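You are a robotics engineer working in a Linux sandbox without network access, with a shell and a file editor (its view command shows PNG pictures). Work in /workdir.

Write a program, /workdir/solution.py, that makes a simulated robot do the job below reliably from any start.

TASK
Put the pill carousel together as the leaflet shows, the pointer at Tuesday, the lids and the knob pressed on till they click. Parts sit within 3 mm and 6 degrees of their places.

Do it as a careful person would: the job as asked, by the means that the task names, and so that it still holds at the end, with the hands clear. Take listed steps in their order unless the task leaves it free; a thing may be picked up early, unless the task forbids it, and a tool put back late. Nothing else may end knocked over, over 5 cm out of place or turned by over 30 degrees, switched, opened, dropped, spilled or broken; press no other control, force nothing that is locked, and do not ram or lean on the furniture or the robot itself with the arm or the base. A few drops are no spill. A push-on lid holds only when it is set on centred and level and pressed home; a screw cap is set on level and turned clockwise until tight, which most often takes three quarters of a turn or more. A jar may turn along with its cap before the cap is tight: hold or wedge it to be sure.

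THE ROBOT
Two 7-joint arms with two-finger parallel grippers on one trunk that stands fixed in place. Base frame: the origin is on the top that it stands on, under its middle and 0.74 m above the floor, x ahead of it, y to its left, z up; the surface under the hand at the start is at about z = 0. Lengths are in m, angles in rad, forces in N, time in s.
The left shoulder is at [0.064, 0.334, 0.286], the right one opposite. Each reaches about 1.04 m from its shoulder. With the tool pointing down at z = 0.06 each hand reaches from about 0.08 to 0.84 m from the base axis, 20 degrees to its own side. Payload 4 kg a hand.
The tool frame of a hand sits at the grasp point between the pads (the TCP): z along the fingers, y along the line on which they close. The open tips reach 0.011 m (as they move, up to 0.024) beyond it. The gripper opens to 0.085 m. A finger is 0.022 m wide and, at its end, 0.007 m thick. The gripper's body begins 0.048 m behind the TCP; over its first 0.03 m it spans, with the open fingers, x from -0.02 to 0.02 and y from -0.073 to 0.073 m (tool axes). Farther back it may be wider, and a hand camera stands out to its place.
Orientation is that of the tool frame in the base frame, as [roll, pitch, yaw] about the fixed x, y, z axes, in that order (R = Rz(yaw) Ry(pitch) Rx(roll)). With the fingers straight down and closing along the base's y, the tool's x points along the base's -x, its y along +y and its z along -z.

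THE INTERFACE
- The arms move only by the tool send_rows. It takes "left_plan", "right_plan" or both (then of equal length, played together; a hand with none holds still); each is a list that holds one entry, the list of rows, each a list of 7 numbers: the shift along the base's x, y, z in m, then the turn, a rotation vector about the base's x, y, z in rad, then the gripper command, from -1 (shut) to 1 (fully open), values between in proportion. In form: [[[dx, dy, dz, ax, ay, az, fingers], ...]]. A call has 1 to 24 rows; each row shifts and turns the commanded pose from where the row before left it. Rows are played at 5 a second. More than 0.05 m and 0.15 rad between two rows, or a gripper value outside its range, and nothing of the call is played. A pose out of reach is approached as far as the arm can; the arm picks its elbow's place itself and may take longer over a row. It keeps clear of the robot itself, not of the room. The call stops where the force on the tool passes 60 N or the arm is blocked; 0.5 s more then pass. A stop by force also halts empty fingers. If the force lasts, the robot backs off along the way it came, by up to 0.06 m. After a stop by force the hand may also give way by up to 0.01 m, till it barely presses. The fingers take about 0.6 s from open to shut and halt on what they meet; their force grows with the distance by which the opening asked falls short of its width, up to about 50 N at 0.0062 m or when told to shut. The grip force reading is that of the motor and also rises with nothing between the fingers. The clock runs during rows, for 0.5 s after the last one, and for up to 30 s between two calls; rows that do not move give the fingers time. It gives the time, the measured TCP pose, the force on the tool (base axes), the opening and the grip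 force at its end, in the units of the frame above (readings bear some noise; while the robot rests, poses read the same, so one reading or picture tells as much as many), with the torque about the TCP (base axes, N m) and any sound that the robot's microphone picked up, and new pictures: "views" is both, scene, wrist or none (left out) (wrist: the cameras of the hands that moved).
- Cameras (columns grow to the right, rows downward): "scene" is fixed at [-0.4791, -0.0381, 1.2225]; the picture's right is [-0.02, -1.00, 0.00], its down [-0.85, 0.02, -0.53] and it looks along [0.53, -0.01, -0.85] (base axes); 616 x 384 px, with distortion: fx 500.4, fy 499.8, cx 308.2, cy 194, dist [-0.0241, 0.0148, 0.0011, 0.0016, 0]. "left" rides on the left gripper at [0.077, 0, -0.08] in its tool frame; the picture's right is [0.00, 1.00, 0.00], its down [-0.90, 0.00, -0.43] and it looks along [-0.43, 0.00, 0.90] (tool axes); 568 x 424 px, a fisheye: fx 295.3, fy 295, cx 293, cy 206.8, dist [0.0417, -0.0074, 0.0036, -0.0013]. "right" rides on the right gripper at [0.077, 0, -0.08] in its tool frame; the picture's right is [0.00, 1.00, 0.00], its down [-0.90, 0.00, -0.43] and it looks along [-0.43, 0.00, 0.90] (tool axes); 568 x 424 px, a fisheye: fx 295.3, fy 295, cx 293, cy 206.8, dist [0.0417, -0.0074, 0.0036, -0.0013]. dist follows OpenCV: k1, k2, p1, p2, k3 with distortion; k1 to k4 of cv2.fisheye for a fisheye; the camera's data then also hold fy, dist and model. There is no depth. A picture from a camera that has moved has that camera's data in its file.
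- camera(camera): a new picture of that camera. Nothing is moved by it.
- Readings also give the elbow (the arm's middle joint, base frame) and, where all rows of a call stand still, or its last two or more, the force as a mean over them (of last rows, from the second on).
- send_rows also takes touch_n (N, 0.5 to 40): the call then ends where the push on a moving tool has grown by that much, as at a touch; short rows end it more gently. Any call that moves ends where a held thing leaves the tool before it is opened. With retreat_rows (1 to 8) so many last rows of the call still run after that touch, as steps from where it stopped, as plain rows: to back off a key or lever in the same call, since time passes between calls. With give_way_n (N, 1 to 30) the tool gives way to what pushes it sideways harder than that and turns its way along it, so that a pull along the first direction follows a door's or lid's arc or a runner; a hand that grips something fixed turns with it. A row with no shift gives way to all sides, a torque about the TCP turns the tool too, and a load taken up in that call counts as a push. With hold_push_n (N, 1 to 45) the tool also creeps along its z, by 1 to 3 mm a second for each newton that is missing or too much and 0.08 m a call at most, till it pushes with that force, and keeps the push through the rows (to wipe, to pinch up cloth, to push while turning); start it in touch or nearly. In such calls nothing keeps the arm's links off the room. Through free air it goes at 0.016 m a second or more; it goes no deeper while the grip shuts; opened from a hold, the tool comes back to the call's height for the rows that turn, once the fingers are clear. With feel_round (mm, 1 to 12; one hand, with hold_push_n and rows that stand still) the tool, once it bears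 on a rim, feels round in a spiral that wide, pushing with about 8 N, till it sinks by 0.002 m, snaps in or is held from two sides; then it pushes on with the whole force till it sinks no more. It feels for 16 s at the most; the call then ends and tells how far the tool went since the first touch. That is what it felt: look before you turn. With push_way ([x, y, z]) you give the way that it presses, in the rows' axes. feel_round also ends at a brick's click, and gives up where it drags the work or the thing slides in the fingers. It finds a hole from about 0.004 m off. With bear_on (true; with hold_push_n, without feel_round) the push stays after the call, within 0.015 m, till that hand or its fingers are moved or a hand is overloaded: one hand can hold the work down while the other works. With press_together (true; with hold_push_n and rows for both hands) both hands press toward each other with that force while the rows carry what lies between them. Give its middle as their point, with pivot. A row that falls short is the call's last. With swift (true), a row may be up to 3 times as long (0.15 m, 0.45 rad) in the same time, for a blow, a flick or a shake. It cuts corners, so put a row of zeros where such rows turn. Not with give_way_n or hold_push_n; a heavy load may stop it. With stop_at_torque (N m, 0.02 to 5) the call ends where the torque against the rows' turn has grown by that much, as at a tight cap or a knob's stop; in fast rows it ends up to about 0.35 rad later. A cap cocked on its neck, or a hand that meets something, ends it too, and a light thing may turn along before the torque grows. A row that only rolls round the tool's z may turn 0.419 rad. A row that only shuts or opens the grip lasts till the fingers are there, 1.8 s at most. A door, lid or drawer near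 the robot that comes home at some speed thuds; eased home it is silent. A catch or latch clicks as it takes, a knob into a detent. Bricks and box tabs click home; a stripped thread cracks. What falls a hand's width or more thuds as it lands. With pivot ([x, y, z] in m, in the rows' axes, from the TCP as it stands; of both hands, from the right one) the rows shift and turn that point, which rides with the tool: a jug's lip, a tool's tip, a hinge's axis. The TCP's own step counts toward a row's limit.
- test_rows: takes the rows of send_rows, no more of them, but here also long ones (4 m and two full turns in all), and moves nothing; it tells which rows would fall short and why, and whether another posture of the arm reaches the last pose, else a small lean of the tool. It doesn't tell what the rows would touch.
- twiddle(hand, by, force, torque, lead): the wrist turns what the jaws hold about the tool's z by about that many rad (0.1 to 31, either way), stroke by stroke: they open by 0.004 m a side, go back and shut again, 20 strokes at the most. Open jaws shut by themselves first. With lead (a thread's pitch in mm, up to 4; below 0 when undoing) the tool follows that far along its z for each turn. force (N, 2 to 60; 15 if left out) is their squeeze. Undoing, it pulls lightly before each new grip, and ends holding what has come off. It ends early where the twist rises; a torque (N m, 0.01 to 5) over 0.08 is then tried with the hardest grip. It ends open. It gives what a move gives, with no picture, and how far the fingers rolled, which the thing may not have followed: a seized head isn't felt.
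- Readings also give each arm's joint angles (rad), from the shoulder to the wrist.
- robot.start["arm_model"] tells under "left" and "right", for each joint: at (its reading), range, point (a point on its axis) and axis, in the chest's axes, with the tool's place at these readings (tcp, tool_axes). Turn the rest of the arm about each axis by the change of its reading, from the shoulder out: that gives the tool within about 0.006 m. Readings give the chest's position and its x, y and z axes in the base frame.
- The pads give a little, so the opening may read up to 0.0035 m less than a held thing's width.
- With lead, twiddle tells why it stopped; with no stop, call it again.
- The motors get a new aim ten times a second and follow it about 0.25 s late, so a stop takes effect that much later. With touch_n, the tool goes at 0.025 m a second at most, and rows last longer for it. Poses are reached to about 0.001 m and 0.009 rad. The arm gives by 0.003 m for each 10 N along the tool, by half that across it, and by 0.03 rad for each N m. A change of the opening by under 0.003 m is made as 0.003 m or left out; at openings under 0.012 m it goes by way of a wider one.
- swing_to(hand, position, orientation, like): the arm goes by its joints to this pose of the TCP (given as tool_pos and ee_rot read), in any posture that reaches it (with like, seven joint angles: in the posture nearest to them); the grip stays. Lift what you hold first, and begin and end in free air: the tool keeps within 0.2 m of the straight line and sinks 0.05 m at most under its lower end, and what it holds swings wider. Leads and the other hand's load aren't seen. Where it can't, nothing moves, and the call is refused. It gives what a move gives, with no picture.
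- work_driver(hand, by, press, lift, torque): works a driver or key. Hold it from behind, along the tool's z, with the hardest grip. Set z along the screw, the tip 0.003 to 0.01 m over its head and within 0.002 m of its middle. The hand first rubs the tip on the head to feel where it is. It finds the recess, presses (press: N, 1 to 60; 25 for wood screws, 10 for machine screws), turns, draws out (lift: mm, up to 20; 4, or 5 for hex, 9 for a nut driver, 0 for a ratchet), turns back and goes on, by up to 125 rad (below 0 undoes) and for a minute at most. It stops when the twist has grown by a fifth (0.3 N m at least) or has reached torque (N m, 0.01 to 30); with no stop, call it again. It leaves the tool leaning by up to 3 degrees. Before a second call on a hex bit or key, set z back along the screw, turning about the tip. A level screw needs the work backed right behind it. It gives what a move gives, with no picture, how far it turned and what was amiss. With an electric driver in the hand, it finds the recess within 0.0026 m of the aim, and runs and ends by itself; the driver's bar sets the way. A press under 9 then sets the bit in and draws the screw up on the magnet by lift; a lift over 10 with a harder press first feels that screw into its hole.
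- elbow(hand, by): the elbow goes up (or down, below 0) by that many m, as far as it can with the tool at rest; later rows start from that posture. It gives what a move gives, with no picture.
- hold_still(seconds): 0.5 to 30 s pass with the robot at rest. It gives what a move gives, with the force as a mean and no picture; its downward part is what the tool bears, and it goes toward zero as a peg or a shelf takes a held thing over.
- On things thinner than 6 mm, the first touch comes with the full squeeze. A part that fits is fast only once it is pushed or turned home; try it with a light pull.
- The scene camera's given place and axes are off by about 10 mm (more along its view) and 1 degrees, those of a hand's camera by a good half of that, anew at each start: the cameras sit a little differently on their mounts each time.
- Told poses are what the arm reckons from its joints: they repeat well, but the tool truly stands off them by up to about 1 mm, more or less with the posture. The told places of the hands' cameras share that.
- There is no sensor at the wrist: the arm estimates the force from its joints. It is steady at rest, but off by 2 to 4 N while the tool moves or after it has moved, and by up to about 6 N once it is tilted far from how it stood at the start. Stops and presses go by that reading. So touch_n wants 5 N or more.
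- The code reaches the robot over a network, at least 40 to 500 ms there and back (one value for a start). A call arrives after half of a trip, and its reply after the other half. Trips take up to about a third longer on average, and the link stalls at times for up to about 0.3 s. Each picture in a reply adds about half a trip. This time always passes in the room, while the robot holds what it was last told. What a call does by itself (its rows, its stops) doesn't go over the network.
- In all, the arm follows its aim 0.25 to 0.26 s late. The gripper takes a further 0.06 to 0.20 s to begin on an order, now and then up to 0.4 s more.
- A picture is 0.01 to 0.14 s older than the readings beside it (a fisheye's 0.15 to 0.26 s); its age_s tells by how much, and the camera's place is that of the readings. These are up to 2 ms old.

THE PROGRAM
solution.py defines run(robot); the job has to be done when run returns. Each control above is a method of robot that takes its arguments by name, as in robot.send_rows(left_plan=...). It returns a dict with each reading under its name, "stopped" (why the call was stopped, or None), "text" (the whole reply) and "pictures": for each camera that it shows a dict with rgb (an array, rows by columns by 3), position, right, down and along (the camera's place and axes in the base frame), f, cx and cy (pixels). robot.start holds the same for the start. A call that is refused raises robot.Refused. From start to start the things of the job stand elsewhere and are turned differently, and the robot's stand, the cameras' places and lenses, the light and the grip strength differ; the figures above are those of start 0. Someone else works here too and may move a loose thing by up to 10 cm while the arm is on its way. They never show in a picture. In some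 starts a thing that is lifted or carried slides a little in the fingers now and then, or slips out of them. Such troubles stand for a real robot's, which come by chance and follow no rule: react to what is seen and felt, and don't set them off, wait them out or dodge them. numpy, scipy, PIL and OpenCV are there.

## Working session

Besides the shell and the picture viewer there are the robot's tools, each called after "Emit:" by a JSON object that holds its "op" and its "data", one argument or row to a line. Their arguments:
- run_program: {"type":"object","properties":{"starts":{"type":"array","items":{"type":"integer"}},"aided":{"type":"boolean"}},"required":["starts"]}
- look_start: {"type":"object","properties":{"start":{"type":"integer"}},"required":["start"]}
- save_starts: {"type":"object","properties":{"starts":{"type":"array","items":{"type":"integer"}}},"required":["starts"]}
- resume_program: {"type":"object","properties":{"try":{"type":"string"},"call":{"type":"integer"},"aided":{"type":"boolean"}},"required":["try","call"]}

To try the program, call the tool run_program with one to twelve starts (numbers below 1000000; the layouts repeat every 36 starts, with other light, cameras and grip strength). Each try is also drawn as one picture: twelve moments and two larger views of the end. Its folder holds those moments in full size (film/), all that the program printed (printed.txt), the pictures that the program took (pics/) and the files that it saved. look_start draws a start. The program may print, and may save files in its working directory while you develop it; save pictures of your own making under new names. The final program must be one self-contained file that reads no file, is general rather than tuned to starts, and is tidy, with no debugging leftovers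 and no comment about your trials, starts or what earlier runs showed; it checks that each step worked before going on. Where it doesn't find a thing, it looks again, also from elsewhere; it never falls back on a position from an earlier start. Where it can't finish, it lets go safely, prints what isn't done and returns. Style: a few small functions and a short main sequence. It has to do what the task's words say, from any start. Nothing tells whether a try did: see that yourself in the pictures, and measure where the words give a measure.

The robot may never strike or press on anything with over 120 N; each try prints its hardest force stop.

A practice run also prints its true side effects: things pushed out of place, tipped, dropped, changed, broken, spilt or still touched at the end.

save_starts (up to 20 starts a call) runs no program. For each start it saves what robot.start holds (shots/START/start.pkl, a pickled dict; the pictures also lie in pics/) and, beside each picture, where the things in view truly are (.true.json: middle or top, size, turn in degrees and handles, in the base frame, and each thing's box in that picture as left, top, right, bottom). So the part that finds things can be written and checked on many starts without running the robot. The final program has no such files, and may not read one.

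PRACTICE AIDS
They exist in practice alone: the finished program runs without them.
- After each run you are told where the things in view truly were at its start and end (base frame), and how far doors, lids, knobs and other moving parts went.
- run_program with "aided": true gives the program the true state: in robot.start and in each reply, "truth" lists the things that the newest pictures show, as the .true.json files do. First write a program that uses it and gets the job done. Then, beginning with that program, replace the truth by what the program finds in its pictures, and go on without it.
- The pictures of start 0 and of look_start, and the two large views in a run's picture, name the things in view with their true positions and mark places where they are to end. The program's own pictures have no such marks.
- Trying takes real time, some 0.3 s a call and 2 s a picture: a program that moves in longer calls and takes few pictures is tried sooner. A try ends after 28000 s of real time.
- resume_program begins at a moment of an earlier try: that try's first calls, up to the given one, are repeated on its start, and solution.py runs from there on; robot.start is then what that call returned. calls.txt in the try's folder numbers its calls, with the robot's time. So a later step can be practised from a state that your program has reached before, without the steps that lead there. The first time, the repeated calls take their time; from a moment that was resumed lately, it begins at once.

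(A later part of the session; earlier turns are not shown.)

```bash
cd /workdir && cat src/p3.py
```

```text
# ------------------------------------------------------------------ what is where

SHOULDERS = {"left": np.array([0.06, 0.33, 0.286]), "right": np.array([0.06, -0.33, 0.286])}
ROBOT_SOLIDS = np.array(  # the arms' feet and the camera mast, as cylinders (x, y, radius, low, high)
    [(*at[:2], radius, low, high) for at in SHOULDERS.values()
     for radius, low, high in ((0.05, 0, 0.24), (0.075, 0.24, 0.34))]
    + [(0, 0, 0.052, 0, 0.05), (0, 0, 0.04, 0, 0.09)]
    + [(x, 0, 0.034, 0.08, 0.125) for x in (-0.09, -0.06, -0.03, 0, 0.02, 0.045)]
    + [(-0.012 - 0.107 * z, 0, 0.028, z, z + 0.2) for z in (0.12, 0.32, 0.52)])
YAWS = np.radians(np.arange(0, 360, 15))
TUMBLES = Rotation.from_euler("xz", list(itertools.product(range(0, 181, 30), range(0, 360, 20))), True).as_matrix()


def centroid(contour):
    m = cv2.moments(contour)
    return np.array([m["m10"], m["m01"]]) / (m["m00"] + 1e-9)


def patches(view):
    """The patches that stand out from the table: the parts that each could be, and its convex outline."""
    def cleaned(mask):
        return cv2.morphologyEx(mask.astype(np.uint8), cv2.MORPH_OPEN, np.ones((3, 3), np.uint8))

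    white = cleaned(view.mask("white") & (view.smooth.min(2) > 0.85))
    free = cleaned(view.mask("table") + view.gripper == 0) > white
    labels = np.max([cleaned(view.mask(day)) * (i + 1) for i, day in enumerate(DAYS)], 0)
    for _ in range(10):
        labels = np.where(free & (labels == 0), cv2.dilate(labels, None), labels)
    groups = [(labels == i + 1, [("pot", day), ("lid", day)]) for i, day in enumerate(DAYS)]
    groups += [(white, [("knob", "white")]), (free & (labels == 0), [("column", "grey"), ("pointer", "black")])]
    taken = np.zeros_like(view.gripper)
    for mask, parts in groups:
        for contour in cv2.findContours(np.uint8(mask > taken), cv2.RETR_EXTERNAL, cv2.CHAIN_APPROX_SIMPLE)[0]:
            if 80 < cv2.contourArea(contour) < 20000:
                hull = cv2.convexHull(contour)
                if len(parts) == 2 and cv2.contourArea(contour) > 0.5 * cv2.contourArea(hull):
                    cv2.fillConvexPoly(taken, hull, 1)
                yield parts, hull.astype(np.float32)


def shade_of(view, patch):
    """How bright a patch is against the table round it; None unless it lies on the table in full view."""
    filled = cv2.fillConvexPoly(np.zeros_like(view.gripper), patch.astype(np.int32), 1)
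    around = cv2.dilate(filled, None, iterations=6) > cv2.dilate(filled, None, iterations=2)
    table, inside = around & view.table, cv2.erode(filled, None, iterations=2) > 0
    cut_off = (patch < 2).any() or (patch > view.size - 3).any() or view.gripper[around].mean() > 0.1
    if cut_off or table.sum() < 0.45 * around.sum() or not inside.any():
        return None
    return np.median(view.smooth[inside].max(1)) / np.median(view.smooth[table].max(1))


def explain(view, patch, shade, kind, colour):
    """How well this part, standing on the table, explains a patch; and its place and axes."""
    cloud, height = corners_of(shape_of(kind, colour)), KINDS[kind].height / 2
    middle = view.on_plane(centroid(patch), height)[0]
    guesses = [(0.0, cloud)]
    if kind == "pointer":
        guesses = [(yaw, cloud @ spin(yaw).T) for yaw in np.arange(0, 2 * np.pi, 0.2)]
    if kind == "column":  # its side takes on the table's colour
        guesses.append((0.0, cloud[cloud[:, 2] > 0]))
    answers = []
    for yaw, points in guesses:
        place = middle * (1, 1, 0)
        for _ in range(4):
            model = cv2.convexHull(view.pixels(points + place).astype(np.float32))
            place = place + middle - view.on_plane(centroid(model), height)[0]
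        shared = cv2.intersectConvexConvex(model, patch)[0]
        answers.append((shared / (cv2.contourArea(model) + cv2.contourArea(patch) - shared), place, yaw))
    overlap, place, yaw = max(answers, key=lambda answer: answer[0])
    odd = np.log(shade / SHADES[colour] / (0.56 if kind == "pot" else 1)) / (0.15 if kind in ("lid", "knob") else 0.3)
    return overlap - 0.05 * odd ** 2, place, spin(yaw), (kind, colour)


def settle(part, views, masks, solids, centre, turns):
    """Fits a part to pictures from a centre and the likeliest of these turns: its match, centre and axes."""
    def under(centre, axes):
        return np.concatenate([mask[view.covered_by(centre + corners @ axes.T) > 0] for view, mask in zip(views, masks)])

    def model(x, axes):
        axes = Rotation.from_rotvec(x[3:]).as_matrix() @ axes
        return [(view, shape, axes, x[:3] - axes @ middle) for view in views]

    shape, middle, answers = shape_of(*part, "fallen"), middle_of(*part), []
    corners = corners_of(shape) - middle
    for start in sorted(turns, key=lambda axes: -np.sum(under(centre, axes) - 0.5))[:5]:
        x, share = fit(lambda x: model(x, start), [*centre, 0, 0, 0], np.repeat([0.006, 0.3], 3), solids, (14, 7, 4, 2.5))
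        axes = model(x, start)[0][2]
        in_sight = np.mean([view.read(view.gripper, view.pixels(x[:3]), 1) == 0 for view in views]) > 0.6
        answers.append((share * np.sqrt(under(x[:3], axes).mean()) if in_sight else 0, x[:3], axes))
    return max(answers, key=lambda answer: answer[0])


def top_votes(views, kind, middle, axes, solids):
    """Above zero if the end that the z axis points to is the top: a pot's dark hollow, a lid's white letters."""
    votes, ring = 0.0, heading(np.arange(32) * np.pi / 16) @ axes.T
    for view, side in itertools.product(views, (1, -1)):
        end = middle + side * axes[:, 2] * KINDS[kind].height / 2
        facing = side * axes[:, 2] @ unit(view.eye - end)
        face = end + np.vstack([radius * ring for radius in (0.003, 0.006, 0.009, 0.012)])
        covered = hidden(face, view.eye, solids) | (view.read(view.gripper, view.pixels(face), 1) > 0)
        if facing < 0.3 or covered.mean() > 0.3:
            continue
        if kind == "pot":
            inside, rim = (view.read(view.rgb.max(2), view.pixels(at)) for at in (face, end + 0.0168 * ring))
            mark = ramp(np.median(inside) / (np.median(rim) + 0.01), 0.95, 0.65)
        else:
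            pale = view.read(view.rgb.min(2), view.pixels(face[~covered])) / view.read(view.smooth.max(2), view.pixels(face[~covered])).mean()
            mark = ramp(np.percentile(pale, 92) - np.percentile(pale, 30), 0.12, 0.3)
        log("mark", side, facing, mark)
        votes += side * facing * (mark - 0.5)
    return votes


class Thing:
    """A loose part: the place of its foot, its axes, and whether it stands on the table as it should."""

    def __init__(self, *sight):
        self.votes, self.sights = {}, {}
        if sight:
            self.note(100, *sight)

    def note(self, weight, place, axes, part):
        self.votes[part] = self.votes.get(part, 0) + weight
        if part not in self.sights or weight > 0.6 * self.sights[part][0]:
            self.sights[part] = weight, place, axes
        self.part = self.kind, self.colour = max(self.votes, key=self.votes.get)
        _, self.place, self.axes = self.sights[self.part]
        self.upright = self.axes[2, 2] > 0.999
        self.fallen = not self.upright or self.place[2] > 0.004
        self.corners = self.place + corners_of(shape_of(*self.part, "fallen")) @ self.axes.T
        self.solid = cylinder_round(self.corners)

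    def measure(self, view, solids):
        """Refines its place from its outline; tells whether that was found."""
        def model(x):
            return [(view, shape, spin(x[2]) @ self.axes, self.place + x * (1, 1, 0))]

        shape = shape_of(*self.part, "standing" if self.upright else "fallen")
        turn = 0.2 if self.kind == "pointer" or abs(self.axes[2, 2]) < 0.999 else 1e-6
        x, share = fit(model, np.zeros(3), np.array([0.008, 0.008, turn]), solids)
        log("measure", self.place, x, share, tr(*self.part))
        if share > 0.35:
            self.note(max(10, self.sights[self.part][0]), model(x)[0][3], model(x)[0][2], self.part)
        return share > 0.35

    def gone(self, view):
        spots = self.place + 0.009 * heading(np.arange(8) * np.pi / 4) + KINDS[self.kind].height * UP
        return not self.fallen and np.linalg.norm(self.place - view.eye) < 0.55 and view.shows("table", spots).all()

    def width(self, yaw):
        """How wide it is between the pads of a hand with this yaw."""
        return 2 * KINDS[self.kind].radius if self.upright else np.ptp(self.corners @ heading(yaw + np.pi / 2))

    def grips(self):
        """The point on which the pads should close, and the hand's yaws for that."""
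        kind, (nose, _, up) = KINDS[self.kind], self.axes.T
        if self.upright:
            along = bearing_of(nose) + np.radians([0, 20, -20, 180, 160, 200])
            return self.place + (kind.grip + 0.008) * UP, along if self.kind == "pointer" else YAWS
        turns = np.radians([0, 180] if abs(up[2]) > 0.25 else [0, 180, 90, 270])
        return np.array([*self.solid[:2], np.mean(self.solid[3:])]), YAWS if up[2] < -0.999 else bearing_of(up) + turns


class World:
    """The leaflet, the base (x, y, direction of Tuesday), the loose parts and those already fitted."""

    def __init__(self, leaflet):
        self.leaflet, self.base, self.loose, self.fitted = leaflet, None, [], []

    def seat_of(self, kind, colour):
        offset = ring_offset(colour, self.base[2]) if colour in DAYS else 0
        return np.array([*self.base[:2], KINDS[kind].seat]) + offset

    def over_base(self, points):
        return np.linalg.norm(points[..., :2] - self.base[:2], axis=-1) < DISC_RADIUS + 0.02

    def carousel_solids(self):
        if self.base is None:
            return []
        solids = [(*self.base[:2], 0.005, 0, AXLE_TOP)]
        for kind, colour in self.fitted:
            x, y, z = self.seat_of(kind, colour)
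            solids.append((x, y, KINDS[kind].radius, z, z + KINDS[kind].height))
        return solids

    def solids(self, but=()):
        solids = [*ROBOT_SOLIDS, *self.carousel_solids(), *(thing.solid for thing in self.loose if thing not in but)]
        if self.base is not None:
            solids += [(*self.base[:2], DISC_RADIUS, 0, DISC_TOP)]
            solids += [(*self.seat_of("pot", day)[:2], 0.0221, 0, RING_TOP) for day in DAYS]
        return np.array(solids)

    def leaflet_gap(self, points):
        """Distance to the leaflet on its stand, or to the walls round it."""
        x, y, z = np.moveaxis((points - self.leaflet * (1, 1, 0)) @ spin(self.leaflet[2]), -1, 0)
        front = (z * LEAFLET_BACK - x * LEAFLET_TOP) / np.hypot(LEAFLET_BACK, LEAFLET_TOP)
        stand = np.maximum(np.maximum(front, z - LEAFLET_TOP), abs(y) - LEAFLET_HALF)
        return np.minimum(stand - 0.006, np.minimum(WALL_BEHIND_LEAFLET - x, WALL_BESIDE_LEAFLET - abs(y)))

    def gap(self, centres, radii=0.0, but=()):
        """Room between sets of spheres and all that is known."""
        x, y, radius, low, high = self.solids(but).T
        across = np.hypot(centres[..., 0, None] - x, centres[..., 1, None] - y) - radius
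        along = np.maximum(low - centres[..., 2, None], centres[..., 2, None] - high)
        apart = np.hypot(np.maximum(across, 0), np.maximum(along, 0)) + np.minimum(np.maximum(across, along), 0)
        return (np.minimum(apart.min(-1), self.leaflet_gap(centres)) - radii).min(-1)

    def find(self, part):
        things = [thing for thing in self.loose if thing.part == part]
        return max(things, key=lambda thing: thing.votes[part], default=None)

    def sights(self, view):
        """The patches that lie on the table in full view: what each could be, its outline, place and shade."""
        for parts, patch in patches(view):
            spot = view.on_plane(centroid(patch), 0.01)[0]
            on_leaflet = self.leaflet_gap(np.linspace(spot, view.eye, 50)[:40]).min() < -0.004
            shade = np.linalg.norm(spot - view.eye) < 0.6 and not on_leaflet and shade_of(view, patch)
            if shade:
                yield parts, patch, spot, shade

    def note_parts(self, view):
        """Notes the parts that stand in a picture, and forgets those whose places show bare table."""
        standing, seen = [thing for thing in self.loose if not thing.fallen], []
        for parts, patch, spot, shade in self.sights(view):
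            match, place, axes, part = max((explain(view, patch, shade, *part) for part in parts), key=lambda a: a[0])
            if match > 0.55 and self.gap(place[None] + 0.008 * UP, but=standing) > 0:
                same = [t for t in standing + seen if np.linalg.norm(t.place - place) < (0.045 if t.part == part else 0.022)]
                seen.append(same[0] if same else Thing())
                seen[-1].note((match - 0.5) / np.linalg.norm(spot - view.eye) ** 2, place, axes, part)
        self.loose = list(dict.fromkeys(seen + [thing for thing in self.loose if not thing.gone(view)]))

    def unexplained(self, view, colour):
        """A mask of this colour, at half strength where the parts that are known account for it."""
        things = self.loose + [Thing(self.seat_of(*part), np.eye(3), part) for part in self.fitted]
        known = sum((view.covered_by(thing.corners) for thing in things if thing.colour == colour), view.gripper)
        mask = cv2.morphologyEx(view.mask(colour), cv2.MORPH_CLOSE, None, iterations=3)
        return np.float32(np.where(cv2.dilate(known, None, iterations=3), 0.5 * (mask | view.gripper), mask))

    def note_fallen(self, part, views, spot):
        """Seeks a part that may lie any way up round a spot, in pictures from several sides; tells if it is there."""
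        masks = [self.unexplained(view, part[1]) for view in views]
        solids = [solid for solid in self.solids() if solid[4] > RING_TOP]
        grid = np.mgrid[-0.15:0.15:0.005, -0.15:0.15:0.005, 0.005:0.085:0.005].reshape(3, -1).T + (*spot[:2], 0)
        blobs = [cv2.GaussianBlur(mask, (0, 0), 6) - 0.7 * cv2.GaussianBlur(mask, (0, 0), 25) for mask in masks]
        votes = sum(view.read(blob, view.pixels(grid)) for view, blob in zip(views, blobs))
        votes *= self.gap(grid[:, None]) > -0.006
        found = [settle(part, views, masks, solids, self.seat_of(*part) + middle_of(*part), np.eye(3)[None])]
        for _ in range(3):
            place = grid[votes.argmax()]
            votes[np.linalg.norm(grid - place, axis=1) < 0.025] = -1
            found.append(settle(part, views, masks, solids, place, TUMBLES))
        log("fallen", [(round(f[0], 2), f[1].round(3).tolist()) for f in found], tr(*part))
        match, centre, axes = max(found, key=lambda answer: answer[0] * (self.gap(answer[1][None]) > -0.006))
        if match < 0.4:
            return False
        top = top_votes(views, part[0], centre, axes, solids) if part[0] in ("pot", "lid") else axes[2, 2]
        axes = axes * (1, -1, -1) if top < 0 and part[0] != "knob" else axes
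        if abs(axes[2, 2]) > 0.993:
            axes = spin(bearing_of(axes[:, 0])) * (1, np.sign(axes[2, 2]), np.sign(axes[2, 2]))
        place = centre - axes @ middle_of(*part)
        self.loose.append(Thing(place * (1, 1, abs(place[2]) > 0.004), axes, part))
        log("located", match, centre, axes[:, 2])
        return True

    def guess_base(self, view):
        """The rough place and turn of the base, from its white rim and its coloured rings; or None."""
        grid = np.stack(np.meshgrid(np.arange(0.08, 0.56, 0.008), np.arange(-0.3, 0.36, 0.008), DISC_TOP), -1)
        grid, out = grid.reshape(-1, 1, 3), heading(np.arange(24) * np.pi / 12)
        votes = (view.shows("white", grid + 0.102 * out) & view.shows("table", grid + 0.122 * out)).sum(1)
        middle, yaws = grid[votes == votes.max()].mean((0, 1)), np.radians(np.arange(0, 360, 3))
        walls = np.vstack([radius * out + 0.01 * UP for radius in (0.018, 0.021)])
        hits = sum(view.shows(day, middle + ring_offset(day, yaws)[:, None] + walls).mean(1) for day in DAYS)
        return np.array([*middle[:2], yaws[hits.argmax()]]) if votes.max() >= 10 and hits.max() > 0.7 else None

    def note_base(self, view, held=()):
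        """Measures the base where it was, or else where it seems to be now; tells whether it was found."""
        shape, known = base_shape(self.fitted), self.base
        for afresh in (False, True):
            self.base = self.guess_base(view) if afresh else known
            if self.base is not None:
                x, share = fit(lambda x: [(view, shape, spin(x[3]), x[:3])], np.insert(self.base, 2, 0),
                               np.array([0.005, 0.005, 0.002, 0.05]), [*self.carousel_solids(), *held],
                               (16, 8, 4, 2.5) if afresh else (8, 4, 2.5))
                log("base", x, share)
                if share > 0.45:
                    self.base = x[[0, 1, 3]]
                    return True
        self.base = known
        return False
```

```bash
cd /workdir && cat src/p4.py
```

```text
# ------------------------------------------------------------------ moving
# A pose is (x, y, z, yaw, tilt): yaw is the side that the camera is on, and tilt swings the fingers toward it.

WRIST, CAMERA = 0.31, np.array([0.077, 0.0, -0.08])
ROW_SHIFT, ROW_TURN = 0.044, 0.13


class Trouble(Exception):
    """A step did not work out."""


def tool_axes(poses):
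    return spin(poses[..., 3], -poses[..., 4]) * (1, -1, -1)


def poses_at(point, in_tool, yaws, tilts):
    """The poses, for all these yaws and tilts, that bring a point given in the tool frame to this point."""
    yaws, tilts = (a.ravel() for a in np.meshgrid(yaws, tilts))
    poses = np.c_[np.zeros((len(yaws), 3)), yaws, tilts]
    poses[:, :3] = point - tool_axes(poses) @ in_tool
    return poses


def shifted(pose, shift):
    return np.concatenate([pose[..., :3] + shift, pose[..., 3:]], -1)


def backed(pose, distance):
    return shifted(pose, -distance * tool_axes(pose)[..., 2])


def line(*stops):
    """A path of straight stretches through these poses."""
    return np.vstack([stops[0], *(np.linspace(a, [*b[:3], a[3] + wrap(b[3] - a[3]), b[4]], 12)
                                  for a, b in zip(stops, stops[1:]))])


def paced(path, shift=ROW_SHIFT, most=999):
    """Poses along a path, about as far apart as a row may go."""
    path = np.c_[path[:, :3], np.unwrap(path[:, 3]), path[:, 4]]
    steps = np.diff(path, axis=0)
    cost = np.maximum(np.linalg.norm(steps[:, :3], axis=1) / shift, np.linalg.norm(steps[:, 3:], axis=1) / ROW_TURN)
    cost = np.r_[0, np.cumsum(cost + 1e-6)]
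    marks = np.linspace(0, cost[-1], min(int(np.ceil(cost[-1])), most) + 1)[1:]
    return np.stack([np.interp(marks, cost, column) for column in path.T], 1)


def hand_spheres(opening):
    """The fingers, gripper, camera and wrist as spheres (x, y, z, radius) in the tool frame."""
    tip, pad = tip_reach(opening), opening / 2
    finger = [(x, pad + 0.004, tip - 0.004, 0.004) for x in (-0.007, 0, 0.007)]
    finger += [(x, pad + 0.006, tip - z, 0.006) for x in (-0.005, 0.005) for z in (0.012, 0.022)]
    finger += [(0, pad + 0.011, tip - 0.035, 0.011), (0, pad + 0.016, tip - 0.055, 0.019), (0, 0.045, -0.07, 0.028)]
    body = [(0, 0, -0.075, 0.028), (0, 0, -0.12, 0.045), (0.08, 0, -0.095, 0.03), (0.045, 0, -0.12, 0.03),
            (0, 0, -0.18, 0.062), (0, 0, -0.25, 0.048), (0, 0, -WRIST, 0.055)]
    return np.array(finger + [(x, -y, z, r) for x, y, z, r in finger] + body)


class Hand:
    """One arm with its gripper and camera. All hands share the newest reply of the robot."""

    def __init__(self, name, robot, replies):
        self.name, self.robot, self.replies = name, robot, replies
        self.side, self.shoulder = (1 if name == "left" else -1), SHOULDERS[name]
        self.opening, self.load, self.parked, self.raised, self.clicked = 0.085, None, False, False, False
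        self.mount, self.tint = np.zeros(6), None

    def reading(self, what):
        return np.array(self.replies[-1][f"{self.name}_{what}"])

    def frame(self):
        return self.reading("tool_pos"), Rotation.from_euler("xyz", self.reading("ee_rot")).as_matrix()

    def pose(self):
        tcp, axes = self.frame()
        yaw = np.arctan2(axes[0, 1], -axes[1, 1])
        return np.array([*tcp, yaw, np.arctan2(axes[:, 2] @ heading(yaw), -axes[2, 2])])

    def view(self):
        view = View(self.replies[-1]["pictures"][self.name], self.tint, self.mount)
        view.hide_gripper(*self.frame(), self.reading("width"))
        self.tint = view.tint
        return view

    def polar(self, poses):
        """Bearing and distance of the wrist from the shoulder, height, yaw against that bearing, and tilt."""
        x, y, _ = np.moveaxis(backed(poses, WRIST)[..., :3] - self.shoulder, -1, 0)
        bearing = np.arctan2(y, x)
        return np.stack([bearing, np.hypot(x, y), poses[..., 2], wrap(poses[..., 3] - bearing), poses[..., 4]], -1)

    def unpolar(self, polar):
        bearing, distance, height, twist, tilt = np.moveaxis(polar, -1, 0)
        yaw = bearing + twist
        at = self.shoulder + distance[..., None] * heading(bearing) + WRIST * np.sin(tilt)[..., None] * heading(yaw)
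        return np.stack([at[..., 0], at[..., 1], height, yaw, tilt], -1)

    def reaches(self, poses):
        stretch = np.linalg.norm(backed(poses, WRIST)[..., :3] - self.shoulder, axis=-1)
        bearing, distance, _, twist, _ = np.moveaxis(self.polar(poses), -1, 0)
        return (stretch > 0.262) & (stretch < 0.69) & (distance > 0.19) & (abs(twist) < 2.8) & (abs(bearing) < 2.85)

    def gap(self, world, poses, opening=None, but=(), loaded=True):
        spheres = hand_spheres(self.opening if opening is None else opening)
        if loaded and self.load is not None:
            spheres = np.vstack([spheres, self.load.spheres()])
        centres = poses[:, None, :3] + spheres[:, :3] @ tool_axes(poses).transpose(0, 2, 1)
        bulky = spheres[:, 3] > 0.018
        over_table = (centres[:, bulky, 2] - spheres[bulky, 3]).min(1)
        return np.minimum(world.gap(centres, spheres[:, 3], but), over_table)

    def routes(self, world, goal):
        """Clear paths to a pose: round the shoulder, lowest first."""
        start = self.pose()
        needed = min(0.015, self.gap(world, np.array([start, goal])).min() - 0.003)
        for height in (0.0, 0.16, 0.23, 0.34):
            tops = np.array([start, goal])
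            tops[:, 2] = np.maximum(tops[:, 2], height)
            first, last = self.polar(tops)
            last_joint = -self.side * self.reading("joint angles")[6]
            first[3] = last_joint + wrap(first[3] - last_joint)
            path = np.vstack([line(start, tops[0]), self.unpolar(np.linspace(first, last, 60)), line(tops[1], goal)])
            if self.gap(world, path).min() > needed:
                yield path

    def rows(self, poses):
        tcp, axes = self.frame()
        frames = np.concatenate([axes[None], tool_axes(poses)])
        turns = Rotation.from_matrix(frames[1:] @ frames[:-1].transpose(0, 2, 1)).as_rotvec()
        shifts = np.diff(np.vstack([tcp, poses[:, :3]]), axis=0)
        return [[*row, self.finger_order()] for row in np.c_[shifts, turns].tolist()]

    def finger_order(self):
        return float(np.clip(2 * self.opening / 0.085 - 1, -1, 1))

    def can_follow(self, path):
        reply = self.robot.test_rows(**{f"{self.name}_plan": [self.rows(paced(path, most=24))]})
        log("test", reply["text"][:200])
        return "fall short" not in reply["text"]

    def send(self, rows=(), still=0, **options):
        rows = list(rows) + [[0.0] * 6 + [self.finger_order()]] * still
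        views = options.pop("views", "none")
        while rows:
            plan, rows = rows[:24], rows[24:]
            reply = self.robot.send_rows(**{f"{self.name}_plan": [plan]}, views="none" if rows else views, **options)
            self.replies[:] = [reply]
            self.clicked |= bool(re.search("heard:.*(snap|click)", reply["text"]))
            if reply["stopped"]:
                break
        return self.replies[-1]

    def follow(self, path, shift=ROW_SHIFT, **options):
        """Moves along a path that should be free."""
        self.parked = self.raised = False
        reply = self.send(self.rows(paced(path, shift)), **options)
        miss = np.linalg.norm(self.reading("tool_pos") - path[-1, :3])
        if reply["stopped"] or miss > 0.02:
            raise Trouble(f"the {self.name} hand did not get there: {reply['stopped'] or 'out of reach'}")

    def move(self, *poses, **options):
        self.follow(line(self.pose(), *poses), **options)

    def line_up(self, pose):
        """Comes down to a pose in steps that trim away what the joints' friction leaves."""
        for step, height in enumerate((0.009, 0.005, 0.003, 0.001, 0.0)):
            self.move(shifted(pose, height * UP), shift=0.025, still=1)
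            if step and np.linalg.norm(self.reading("tool_pos")[:2] - pose[:2]) < 0.0004:
                break
        log("lined up", step, 1000 * (self.reading("tool_pos") - pose[:3]))

    def lower(self, height):
        """Goes straight down until the tool touches; tells how far over the given height that was."""
        way = self.reading("tool_pos")[2] - height + 0.005
        count = int(way / 0.003) + 1
        self.send([[0.0, 0.0, float(-way / count), 0.0, 0.0, 0.0, self.finger_order()]] * count, touch_n=7)
        return self.reading("tool_pos")[2] - height

    def push(self, force, **options):
        self.send(still=4, hold_push_n=force, push_way=[0.0, 0.0, -1.0], **options)
        return self.reading("tool_pos")[2]

    def raise_elbow(self):
        """Brings an elbow that has swung out sideways back over the line from shoulder to wrist."""
        aside = (self.reading("elbow") - self.shoulder) @ heading(self.polar(self.pose())[0] + np.pi / 2)
        if abs(aside) > 0.06 and not self.raised:
            self.replies[:] = [self.robot.elbow(hand=self.name, by=0.2)]
            log("elbow", aside, (self.reading("elbow") - self.shoulder) @ heading(self.polar(self.pose())[0] + np.pi / 2), extra(self.replies[-1]))
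        self.raised = True

    def set_fingers(self, opening):
        self.opening = opening
        self.send(still=3)

    def holds(self):
        return self.reading("gripper_force") > 5 and 0.0005 < self.reading("width") - self.opening < 0.009
```

```bash
cd /workdir && cat src/p5.py
```

```text
# ------------------------------------------------------------------ the job

FIRST_LOOKS = {"left": [(0.42, 0.36), (0.18, 0.2)], "right": [(0.42, -0.3), (0.16, -0.17)]}
MORE_LOOKS = [(0.3, 0.03), (0.2, 0.5), (0.5, 0.5), (0.02, 0.17), (0.42, 0.03), (0.2, -0.5), (0.45, -0.5), (0.62, -0.3),
              (0.02, -0.17), (-0.1, -0.05), (-0.1, 0.05), (0.6, 0.33), (0.0, 0.48), (0.0, -0.48)]
ALL_LOOKS = MORE_LOOKS + FIRST_LOOKS["left"] + FIRST_LOOKS["right"]
STEPS = ([("column", "grey")] + [(kind, day) for kind in ("pot", "lid") for day in LEAFLET_ORDER]
         + [("pointer", "black"), ("knob", "white")])
TILTS = (0, 0.3, -0.3, 0.55, -0.55, 0.8, 1.05, 1.3)
HOVER, CARRY_HEIGHT = 0.07, 0.096


class Load:
    """A part in the fingers, with its foot and axes in the tool frame."""

    def __init__(self, thing, tcp, axes):
        self.part = self.kind, self.colour = thing.part
        self.foot, self.axes = (thing.place - tcp) @ axes * (1, 0, 1), axes.T @ spin(thing.yaw)
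        self.tilt = np.arctan2(self.axes[0, 2], -self.axes[2, 2])

    def nose(self):
        """Where it points, from the hand's yaw, when it is held upright."""
        x, y, _ = tool_axes(np.array([0, 0, 0, 0, self.tilt])) @ self.axes[:, 0]
        return np.arctan2(y, x)

    def spheres(self):
        ring = (KINDS[self.kind].radius - 0.004) * heading(np.arange(8) * np.pi / 4) + 0.004 * UP
        tip = [(0.04, 0, 0.004)] if self.kind == "pointer" else []
        points = self.foot + np.array([*ring, *tip]) @ self.axes.T
        return np.c_[points, np.full(len(points), 0.004)]

    def solid(self, tcp, axes):
        x, y, z = tcp + axes @ self.foot
        return x, y, KINDS[self.kind].radius + 0.001, z, z + KINDS[self.kind].height

    def measure(self, view, tcp, axes):
        """Finds how it sits in the fingers now. Its depth in them is kept unless it has clearly slid."""
        def model(x):
            return [(view, shape, axes @ self.axes @ spin(x[3]), tcp + axes @ x[:3])]

        shape, turn = shape_of(*self.part, held=True), 0.1 if self.kind == "pointer" else 1e-6
        for depth in (0.003, 0.0001):
            x, share = fit(model, [*self.foot, 0], np.array([0.002, 0.001, depth, turn]), reaches=(12, 6, 3, 2.5))
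            log("load", 1000 * self.foot, 1000 * (x[:3] - self.foot), x[3:], share, true_load(self, tcp, axes))
            if share > 0.6 and x[2] - self.foot[2] > (0.005 if self.kind == "pot" else 0.0015):
                break
        if share > 0.4:
            self.foot, self.axes = x[:3], self.axes @ spin(x[3])


def grasps(kind, place, yaws, tilts):
    """Poses in which the pads pinch a standing part, with the tips clear of the table."""
    part, poses = KINDS[kind], []
    for tilt in tilts:
        height = max(part.grip + 0.008, 0.002 + 0.011 * abs(np.sin(tilt)) + 0.008 * np.cos(tilt))
        poses.append(poses_at(place + height * UP, (tip_reach(2 * part.radius) - 0.008) * UP, yaws, tilt))
    return np.vstack(poses)


class Job:
    def __init__(self, robot):
        self.robot, self.replies = robot, [robot.start]
        self.hands = [Hand(name, robot, self.replies) for name in SHOULDERS]
        self.views = [hand.view() for hand in self.hands] + [View(robot.start["pictures"]["scene"])]
        self.world = World(find_leaflet(self.views))
        self.failures, self.dice = 0, np.random.default_rng(0)

    # ---- getting about

    def park(self, hand):
        hand.raise_elbow()
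        twist = np.clip(hand.polar(hand.pose())[3], -1.6, 1.6)
        places = ((0.7, 0.3), (0.7, 0.21), (0.2, 0.21), (1.6, 0.25))
        spots = hand.unpolar(np.array([(hand.side * bearing, distance, 0.31, turn, 0)
                                       for bearing, distance in places for turn in (twist, 2.4, -2.4)]))
        for spot in spots[hand.gap(self.world, spots) > 0.015]:
            for path in hand.routes(self.world, spot):
                if hand.can_follow(path):
                    hand.follow(path)
                    hand.parked = True
                    return
        raise Trouble(f"the {hand.name} hand cannot get out of the way")

    def go(self, options, **send):
        """Takes the cheapest option (cost, hand, pose, poses that are to follow) that the arm can reach."""
        for _, hand, pose, then in sorted(options, key=lambda option: option[0])[:40]:
            for other in self.hands:
                if other is not hand and not other.parked:
                    self.park(other)
            hand.raise_elbow()
            for path in hand.routes(self.world, pose):
                if hand.can_follow(np.vstack([path, line(pose, *then)])):
                    log("go", hand.name, _, pose)
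                    hand.follow(path, **send)
                    return hand, pose, then
        raise Trouble("there is no way to it")

    def effort(self, hand, poses):
        """A cost for the way to these poses and for awkward postures there; varied after a failure."""
        now, there = hand.polar(hand.pose()), hand.polar(poses)
        stretch = np.linalg.norm(backed(poses, WRIST)[:, :3] - hand.shoulder, axis=1)
        awkward = 0.5 * ramp(abs(there[:, 3]), 2.2, 2.8) + 0.4 * ramp(stretch, 0.3, 0.262) + 0.6 * ramp(stretch, 0.55, 0.69)
        variety = max(self.failures - 1, 0) * self.dice.random(len(poses))
        return 0.1 * abs(there - now)[:, [0, 3]].sum(1) + 0.2 * hand.parked + awkward + variety

    # ---- looking

    def look_at(self, x, y, hands=None, distance=0.3, yaws=YAWS):
        """Takes a picture of the table round a spot."""
        options, aim = [], CAMERA + (distance + 0.08) * np.array([-0.2, 0, 0.98])
        poses = poses_at(np.array([x, y, 0]), aim, yaws, (0.2, 0, 0.45, -0.25))
        eyes = poses[:, :3] + tool_axes(poses) @ CAMERA
        blocked = self.world.gap(np.linspace((x, y, 0.02), eyes, 20, axis=1)[:, 4:], 0) < 0.01
        for hand in hands or self.hands:
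            cost = self.effort(hand, poses) + 2 * abs(poses[:, 4] - 0.2) + 2 * blocked
            fine = hand.reaches(poses) & (hand.gap(self.world, poses) > 0.02)
            options += [(c, hand, pose, []) for c, pose in zip(cost[fine], poses[fine])]
        view = self.go(options, still=2, views="wrist")[0].view()
        self.world.note_base(view)
        self.world.note_parts(view)
        self.views.append(view)
        return view

    def search(self, found, spots, hands=None):
        for spot in spots:
            if found():
                break
            with contextlib.suppress(Trouble):
                self.look_at(*spot, hands)
        return found()

    def calibrate(self, hand):
        """Finds how a camera sits on its mount, from pictures of the base with the hand turned several ways."""
        views, world = [], self.world
        way = 1 if hand.polar(hand.pose())[3] < 0 else -1
        for twist, aim in 2 * [(-2.2, (0.04, 0.04, 0.19)), (-0.75, (0.0, -0.035, 0.125)),
                               (0.75, (0.03, 0.035, 0.125)), (2.2, (0.01, -0.04, 0.19))]:
            poses = np.vstack([poses_at(np.array([*world.base[:2], up]), aim, YAWS, 0.0) for up in (0, 0.05, 0.11)])
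            cost = 2 * abs(hand.polar(poses)[:, 3] - way * twist) + 8 * poses[:, 2]
            fine = hand.reaches(poses) & (hand.gap(world, poses) > 0.015)
            self.go([(c, hand, pose, []) for c, pose in zip(cost[fine], poses[fine])], still=2, views="wrist")
            views.append(hand.view())
            guess = world.guess_base(views[-1])
            if guess is not None and np.linalg.norm(guess[:2] - world.base[:2]) > 0.025:
                world.base, views = guess, views[-1:]
            if len(views) == 4:
                break
        shape = base_shape()
        x, share = fit(lambda x: [(copy.copy(v).remount(x[:6]), shape, spin(x[8]), x[6:] * (1, 1, 0)) for v in views],
                       [*hand.mount, *world.base], np.array([0.005] * 3 + [0.008] * 3 + [0.01, 0.01, 0.1]),
                       world.carousel_solids(), (24, 12, 6, 3, 2.5))
        log("calibrate", hand.name, x, share, tr("base", "carousel"))
        if share > 0.7:
            hand.mount, world.base = x[:6], x[6:]
        return share > 0.7

    def survey(self):
        world = self.world
        for hand in self.hands:
            if self.search(lambda: world.base is not None or None, ALL_LOOKS, [hand]) is None:
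                raise Trouble("the base is nowhere to be seen")
            while not self.calibrate(hand):
                self.failures += 1
                if self.failures > 3:
                    raise Trouble("the base cannot be measured")
                self.look_at(*world.base[:2], [hand])
            world.loose = [] if hand is self.hands[0] else world.loose
            self.search(lambda: False, FIRST_LOOKS[hand.name], [hand])
        world.leaflet = find_leaflet(self.views)

    # ---- taking

    def seat_poses(self, hand, part, yaws, tilt):
        """Poses in which a hand holds a part in its seat, the room round the fingers there, and which will do."""
        poses = grasps(part[0], self.world.seat_of(*part), yaws, [tilt])
        gap = hand.gap(self.world, poses, 2 * KINDS[part[0]].radius + 0.008, loaded=False)
        return poses, gap, hand.reaches(poses) & (gap > 0.001) & (abs(tilt) < 0.6)

    def room_to_take(self, hand, thing, poses):
        return np.min([hand.gap(self.world, backed(poses, d), but=[thing]) for d in (0, 0.02, 0.045, HOVER)], 0)

    def grasp_options(self, thing):
        is_pointer, options = thing.kind == "pointer", []
        yaws = thing.yaw + np.radians([0, 20, -20, 180, 160, 200]) if is_pointer else YAWS
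        for hand, tilt in itertools.product(self.hands, TILTS):
            poses = grasps(thing.kind, thing.place, yaws, [tilt])
            gap = self.room_to_take(hand, thing, poses)
            direct = self.seat_poses(hand, thing.part, yaws + is_pointer * (self.world.base[2] - thing.yaw), tilt)[2]
            direct = direct if is_pointer else direct.any()
            cost = self.effort(hand, poses) + 3 * ramp(gap, 0.012, 0.0) + 2 * abs(tilt) + 2.0 * ~direct
            fine = hand.reaches(poses) & (gap > 0.002)
            options += [(c, hand, backed(pose, HOVER), [pose]) for c, pose in zip(cost[fine], poses[fine])]
        return options

    def take(self, part):
        """Picks a part up and returns the hand that holds it."""
        world, width = self.world, 2 * KINDS[part[0]].radius
        thing = self.search(lambda: world.find(part), ALL_LOOKS)
        if thing is None:
            raise Trouble("it is nowhere to be seen")
        for hand in self.hands:
            hand.opening = width + 0.016
        hand, _, (pose,) = self.go(self.grasp_options(thing), still=2, views="wrist")
        view, expected = hand.view(), thing.place
        world.note_parts(view)
        if thing is not world.find(part) or not thing.measure(view):
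            world.loose = [other for other in world.loose if other is not thing]
            self.search(lambda: world.find(part), [expected[:2]], [hand])
            raise Trouble("it is not where it was")
        pose = grasps(thing.kind, thing.place, pose[3], [pose[4]])[0]
        if np.linalg.norm(thing.place - expected) > 0.02 or self.room_to_take(hand, thing, pose[None])[0] < 0.001:
            raise Trouble("it has to be taken another way")
        hand.move(backed(pose, 0.045), pose, shift=0.018, still=1)
        hand.set_fingers(width - 0.004)
        log("width", hand.reading("width"), hand.reading("gripper_force"), 1000 * (hand.reading("tool_pos") - pose[:3]))
        hand.load = Load(thing, *hand.frame())
        world.loose.remove(thing)
        if not hand.holds():
            raise Trouble("the fingers missed it")
        hand.move(shifted(pose, 0.012 * UP), backed(shifted(pose, 0.012 * UP), HOVER), shift=0.03)
        return hand

    def let_go(self, hand, back=HOVER):
        hand.set_fingers(2 * KINDS[hand.load.kind].radius + 0.008)
        hand.load = None
        hand.move(backed(hand.pose(), back), shift=0.03)

    def set_aside(self, hand):
        """Stands the held part on a free spot from which a hand can take it to its seat."""
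        world, load, options = self.world, hand.load, []
        fitters = [other for other in self.hands if self.seat_poses(other, load.part, YAWS, 0.0)[2].any()]
        for x, y in itertools.product(np.arange(0.12, 0.5, 0.03), np.arange(-0.36, 0.37, 0.03)):
            spot = np.array([x, y, 0])
            room, upright = world.gap(spot[None] + 0.01 * UP, 0), grasps(load.kind, spot, YAWS, [0.0])
            if room > 0.045 and any(other.reaches(upright).sum() > 8 for other in fitters or self.hands):
                poses = poses_at(spot, load.foot, YAWS[::2], load.tilt)
                cost = self.effort(hand, poses) + 2 * ramp(room, 0.08, 0.04) + np.linalg.norm(spot - hand.pose()[:3])
                fine = hand.reaches(poses) & (hand.gap(world, poses, hand.opening + 0.012) > 0.002)
                options += [(c, hand, shifted(pose, HOVER * UP), [pose]) for c, pose in zip(cost[fine], poses[fine])]
        pose = self.go(options)[2][0]
        hand.move(shifted(pose, 0.01 * UP), shift=0.025)
        hand.lower(pose[2])
        thing, (tcp, axes) = Thing(), hand.frame()
        thing.note(10, (tcp + axes @ load.foot) * (1, 1, 0), pose[3] + load.nose(), *load.part)
        self.let_go(hand)
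        world.loose.append(thing)

    # ---- fitting

    def seat_options(self, hand):
        """Ways to a pose from which the camera sees both the held part and its seat."""
        world, load = self.world, hand.load
        yaws = world.base[2] - load.nose() if load.kind == "pointer" else YAWS
        poses, gap, fine = self.seat_poses(hand, load.part, yaws, load.tilt)
        above = shifted(poses, (CARRY_HEIGHT - KINDS[load.kind].seat) * UP)
        looks = shifted(above, -0.035 * heading(poses[:, 3]))
        cost = self.effort(hand, poses) + 2 * ramp(gap, 0.014, 0.002)
        fine &= hand.reaches(looks) & (hand.gap(world, looks) > 0.005)
        return [(cost[i], hand, looks[i], [above[i], poses[i]]) for i in np.flatnonzero(fine)]

    def aim(self, hand):
        """Carries the held part over its seat and returns the pose in which it is home."""
        world, load = self.world, hand.load
        for _ in range(4):
            yaw = self.go(self.seat_options(hand), still=2, views="wrist")[1][3]
            view, expected = hand.view(), world.base
            load.measure(view, *hand.frame())
            if not world.note_base(view, [load.solid(*hand.frame())]):
                self.look_at(*world.base[:2], [hand])
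            elif np.linalg.norm(world.base[:2] - expected[:2]) < 0.015:
                yaw = world.base[2] - load.nose() if load.kind == "pointer" else yaw
                return poses_at(world.seat_of(*load.part), load.foot, yaw, load.tilt)[0]
        raise Trouble("the base cannot be measured")

    def set_in(self, hand):
        """Lowers the held part into its seat, feeling round if it bears on the rim; tells whether it went in."""
        kind, home = KINDS[hand.load.kind], self.aim(hand)
        depth = kind.mouth - kind.seat
        hand.move(shifted(home, (CARRY_HEIGHT - 0.005 - kind.seat) * UP), shift=0.025)
        hand.line_up(shifted(home, (depth + 0.004) * UP))
        left = hand.lower(home[2])
        log("touch", 1000 * (hand.reading("tool_pos") - home[:3]), hand.reading("ft_force"))
        if left > 0.0045:
            left = hand.push(12, feel_round=3) - home[2]
            log("feel", 1000 * (hand.reading("tool_pos") - home[:3]), hand.reading("ft_force"), extra(self.replies[-1]))
        if not hand.holds():
            raise Trouble("it slipped from the fingers")
        if abs(left) > 0.0045:
            hand.move(shifted(home, (CARRY_HEIGHT - kind.seat) * UP), shift=0.015)
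        return abs(left) <= 0.0045

    def press(self, hand, top):
        """Presses on a lid or the knob with the shut finger tips until it clicks."""
        pose = poses_at(top, tip_reach(0) * UP, hand.pose()[3], 0.0)[0]
        hand.move(shifted(pose, 0.012 * UP))
        hand.set_fingers(0.0)
        left = hand.lower(pose[2])
        log("top", 1000 * left)
        for force in (24, 35, 45):
            if not hand.clicked:
                z = hand.push(force)
                log("press", force, 1000 * (z - pose[2]), hand.reading("ft_force"), hand.clicked)
        hand.move(shifted(pose, 0.04 * UP))

    def fit_in(self, hand):
        part, hand.clicked = hand.load.part, False
        if not (self.set_in(hand) or self.set_in(hand)):
            raise Trouble("it does not go in")
        to_press = part[0] in ("lid", "knob")
        self.let_go(hand, 0.025 if to_press else 0.05)
        self.world.fitted.append(part)
        if to_press and not hand.clicked:
            self.press(hand, self.world.seat_of(*part) + KINDS[part[0]].height * UP)
        log("seat", self.world.seat_of(*part), tr(*part), hand.clicked)

    def recover(self):
        """Gets the hands empty and clear, and looks where a lost part has gone."""
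        for hand in self.hands:
            load, spot = hand.load, hand.pose()[:2]
            if load is not None and hand.holds():
                hand.move(shifted(hand.pose(), max(0.14 - hand.pose()[2], 0.001) * UP), shift=0.02)
                self.set_aside(hand)
            elif load is not None:
                self.let_go(hand)
                self.look_at(*spot, [hand])

    def do(self, part):
        self.failures = 0
        for _ in range(8):
            try:
                self.recover()
                hand = self.take(part)
                if self.seat_options(hand):
                    return self.fit_in(hand)
            except Trouble as trouble:
                print(f"{part[1]} {part[0]}: {trouble}")
                self.failures += 1
        raise Trouble("gave up")


def run(robot):
    job = Job(robot)
    job.survey()
    for step in STEPS:
        log("=====", *step)
        job.do(step)
    job.look_at(*job.world.base[:2], distance=0.2)
    for hand in job.hands:
        job.park(hand)
```

```bash
cd /workdir && cat src/dev.py src/exp.py t17.py t18.py off.py
```

```text
# ---- development hooks
import pickle, time
np.set_printoptions(precision=4, suppress=True, linewidth=200)
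_S = {"n": 0, "clock": 0, "truth": None}
def log(*a):
    if a[0] == "test" and "every row" in a[1]: return
    print(f"[{_S['n']} {_S['clock']:.0f}s]", *[round(float(x), 4) if isinstance(x, (float, np.floating)) else x for x in a])
_print = print
_LOG = []
def print(*a):
    if not _LOG: _LOG.append(open("log.txt", "w"))
    _print(*a, file=_LOG[0], flush=True)
def extra(reply):
    return [l for l in reply["text"].split("\n") if not l.startswith(("left_", "right_", "clock", "chest", "left joints", "right joints", "stopped"))]
def tr(kind, colour):
    t = (_S["truth"] or {}).get(f"{colour} {kind}")
    return t and (t["centre"], t["foot_top_z"], t["yaw"], t["tilt"])
def true_load(load, tcp, axes):
    t = tr(*load.part)
    return t and (1000 * (np.r_[t[0][:2], t[1][0]] - tcp) @ axes).round(1).tolist() + [t[3]]
class Spy:
    def __init__(s, r): s.r = r; s.start = r.start; s.Refused = r.Refused
    def __getattr__(s, name):
        def call(**k):
            reply = getattr(s.r, name)(**k); _S["n"] += 1
            if name != "test_rows":
                _S["clock"] = reply.get("clock", 0)
                if reply.get("truth"): _S["truth"] = {t["name"].replace("pill ", ""): t for t in reply["truth"]}
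                if "heard" in reply["text"] or reply["stopped"] and "as much as" not in reply["stopped"]: log("!!", reply["stopped"], extra(reply))
            return reply
        return call
_view = Hand.view
def _spy_view(self):
    v = _view(self)
    job = _S.get("job"); w = job.world if job else None
    rec = dict(hand=self.name, reply=self.replies[-1], mount=self.mount, tint=self.tint,
               load=None if self.load is None else dict(vars(self.load)), base=None if w is None else w.base,
               leaflet=None if w is None else w.leaflet, fitted=[] if w is None else list(w.fitted))
    pickle.dump(rec, open(f"view{_S['n']:03d}{self.name[0]}.pkl", "wb"))
    return v
Hand.view = _spy_view
_survey = Job.survey
def _spy_survey(self):
    _S["job"] = self
    _survey(self)
    log("things", [(t.colour, t.kind, t.place[:2].round(3).tolist(), round(t.votes[t.part], 1)) for t in self.world.loose if self.world.find(t.part) is not t or t.votes[t.part] < 0.5],
        "missing", [s for s in STEPS if not self.world.find(s)])
Job.survey = _spy_survey
_run = run
def run(robot):
    t = time.time(); c = time.process_time()
    try: _run(Spy(robot))
    except Exception:
        import traceback; print(traceback.format_exc()); _print(traceback.format_exc()[-400:])
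    finally: _print("real", round(time.time() - t), "cpu", round(time.process_time() - c))


# ---- drop experiments
def _drop(job, hand, rng, mode):
    load = hand.load
    opts = sorted(job.seat_options(hand), key=lambda o: o[0])
    if mode == "natural" and opts:
        _, _, look, (above, home) = opts[0]
        path = next(hand.routes(job.world, look))
        if not hand.can_follow(path): raise Trouble("no path")
        rows = hand.rows(paced(path))[:22]
        k = rng.integers(0, len(rows))
    else:
        pose = hand.pose(); pose[4] = np.clip(load.tilt + rng.choice([0.9, 1.2]), -0.3, 1.3); pose[2] = 0.13
        if job.world.gap(pose[None, :3], 0) < .05 or not hand.reaches(pose[None])[0] or hand.gap(job.world, pose[None])[0] < .01: raise Trouble("no room")
        path = next(hand.routes(job.world, pose))
        if not hand.can_follow(path): raise Trouble("no path")
        hand.follow(path)
        rows = [[0, 0, 0, 0, 0, 0, hand.finger_order()]] * 3; k = 0
    hand.opening += 0.014
    rows = [r[:6] + [hand.finger_order()] if i >= k else r for i, r in enumerate(rows)][:k + 3]
    hand.parked = False
    hand.send(rows, still=3); hand.load = None
    spot = hand.pose()[:3]
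    hand.move(shifted(hand.pose(), 0.03 * UP))
    job.look_at(*spot[:2], [hand])
    t = (_S["truth"] or {}).get(f"{load.colour} {load.kind}")
    first = _S["n"]
    c = t["centre"] if t else spot
    log("DROP", mode, load.part, "at", spot, "true", t, "from base", np.linalg.norm(np.array(c[:2]) - job.world.base[:2]))
    ns = []
    if not (t and t["tilt"] < 3 and t["foot_top_z"][0] < 0.002):
        y0 = hand.pose()[3]
        for j in range(4):
            with contextlib.suppress(Trouble):
                job.look_at(c[0], c[1], [hand], 0.17, y0 + j * np.pi / 2 + np.array([0, .25, -.25])); ns.append(_S["n"])
    pickle.dump(dict(part=load.part, spot=spot, first=first, views=ns, hand=hand.name, mode=mode, loose=[(q.part, q.place, q.yaw) for q in job.world.loose]), open(f"drop{first:03d}.pkl", "wb"))
    return t and t["tilt"] < 3 and t["foot_top_z"][0] < 0.002

def _run(robot):
    job = Job(robot); job.survey()
    rng = np.random.default_rng(int(1e4 * robot.start["left_tool_pos"][0]))
    for step in STEPS:
        log("=====", *step)
        if step[0] == "lid" and ("pot", step[1]) not in job.world.fitted: modes = ["tilted"]
        elif step[0] in ("pot", "lid"): modes = ["natural"] * 2 + (["tilted"] if rng.random() < .25 else [])
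        else: modes = ["natural", "tilted"]
        try:
            for mode in modes:
                job.recover()
                if not job.world.find(step) and not job.search(lambda: job.world.find(step), FIRST_LOOKS["left"] + FIRST_LOOKS["right"] + MORE_LOOKS[:3]): break
                hand = job.take(step)
                if not _drop(job, hand, rng, mode): break
            else:
                if step[0] == "pot" or step[0] == "lid" and len(modes) > 1: job.do(step)
        except (Trouble, StopIteration) as e:
            log("trouble", repr(e))
exec(open('off.py').read())
def drop(run,n):
    d=pickle.load(open(f'runs/011_start{run}/drop{n:03d}.pkl','rb'))
    rs=[load(f'runs/011_start{run}/view{k:03d}{d["hand"][0]}.pkl') for k in d['views']]
    ts=[truth(r[0],*d['part']) for r in rs]; t=([q for q in ts if q]+[None])[0]
    return d,rs,t
import os
def near(run,n):
    return max(int(f[-7:-4]) for f in glob.glob(f'runs/011_start{run}/drop*.pkl') if int(f[-7:-4])<=n)
if __name__=='__main__':
  rows=[]
  for run,n in [(1,48),(1,67),(11,174),(14,91),(20,183),(11,272),(2,263),(11,388),(20,358),(1,329),(2,311),(20,56)]:
    d,rs,t=drop(run,near(run,n)); c=np.array(t['centre'] if t else [*d['spot'][:2],0.02]); tiles=[]
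    for r,h,v in rs[:4]:
        half=55 if t else 110
        p=v.pixels(c).astype(int); x0,y0=np.clip(p-half,0,v.size-2*half)
        tiles.append(cv2.resize(show.rgb(v)[y0:y0+2*half,x0:x0+2*half],(200,200),interpolation=cv2.INTER_CUBIC))
    tiles+= [np.zeros((200,200,3),np.uint8)]*(4-len(tiles)); rows.append(np.hstack(tiles))
  cv2.imwrite('v/a.png',np.hstack([np.vstack(rows[:6]),np.vstack(rows[6:])]))
exec(open('t17.py').read().split("if __name__")[0])
import sys,time
np.set_printoptions(precision=3)
LOG=[]; log=lambda *a: LOG.append(a)
tiles=[]
for f in sorted(glob.glob('runs/011_start*/drop*.pkl')):
    run,n=int(f.split('start')[1].split('/')[0]),int(f[-7:-4])
    d,rs,t=drop(run,n)
    if len(rs)<2 or len(sys.argv)>1 and d['part'][0] not in sys.argv[1:]: continue
    r=rs[0][0]; w=World(r['leaflet']); w.base=r['base']; w.fitted=r['fitted']
    c=np.array(t['centre'] if t else d['spot'])
    w.loose=[Thing(p,spin(y),q) for q,p,y in d['loose'] if q!=d['part'] and np.linalg.norm(p[:2]-c[:2])>.04]
    LOG.clear(); t0=time.time(); ok=w.note_fallen(d['part'],[x[2] for x in rs],c+(.02,-.03,0))
    L=[l for l in LOG if l[0]=='fallen'][-1]; M=[l for l in LOG if l[0]=='located']; th=w.loose[-1]
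    print(run,n,*d['part'],[q[0] for q in L[1]],*(['err',(1000*(M[0][2]-c)).round(0) if t else M[0][2],'tilt %.0f'%np.degrees(np.arccos(th.axes[2,2]))] if ok else ['NONE']),t and t['tilt'])
import subprocess; subprocess.run('cat src/p[1-9].py src/dev.py > /tmp/sol_dev.py',shell=True)
exec(open('/tmp/sol_dev.py').read())
Hand.view=_view; print=_print
import glob, show
def load(f):
    r=pickle.load(open(f,'rb'))
    h=Hand(r['hand'],None,[r['reply']]); h.mount=r['mount']; h.tint=r['tint']
    return r,h,h.view()
def truth_of(run):
    T={}
    for f in sorted(glob.glob(run+'/view*.pkl')):
        for t in pickle.load(open(f,'rb'))['reply'].get('truth',[]): T.setdefault(t['name'].replace('pill ',''),t)
    return T
def calib(fs,base):
    vs=[load(f)[2] for f in fs]; shape=base_shape()
    return fit(lambda x: [(copy.copy(v).remount(x[:6]), shape, spin(x[8]), x[6:] * (1, 1, 0)) for v in vs],
               [0]*6+list(base), np.array([0.005] * 3 + [0.008] * 3 + [0.01, 0.01, 0.1]), [(*base[:2],.005,0,.081)], (24, 12, 6, 3, 2.5))
def crop(v,shape,axes,origin,half=50,k=5,solids=()):
    c=v.pixels(origin+corners_of(shape).mean(0)@axes.T).astype(int); x0,y0=np.clip(c-half,0,v.size-2*half)
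    im=cv2.resize(show.rgb(v)[y0:y0+2*half,x0:x0+2*half],None,fx=k,fy=k,interpolation=cv2.INTER_CUBIC)
    for p in shape:
        local,at,n,good=find_edges(v,p,axes,origin,2.5,solids)
        for q,a,g in zip(v.pixels(local@axes.T+origin),at,good):
            cv2.circle(im,tuple(np.round((q-(x0,y0)+.5)*k-.5).astype(int).tolist()),1,(0,0,255) if g else (255,0,255),-1)
    return im
def truth(r,kind,colour):
    return ([t for t in r['reply'].get('truth',[]) if t['name'].replace('pill ','')==f"{colour} {kind}"]+[None])[0]
def held(pattern,kind):
    for f in sorted(glob.glob(pattern+'/view*.pkl')):
        r=pickle.load(open(f,'rb'))
        if r['load'] and r['load']['kind']==kind and r['reply'][r['hand']+'_tool_pos'][2]<.17: yield f
```

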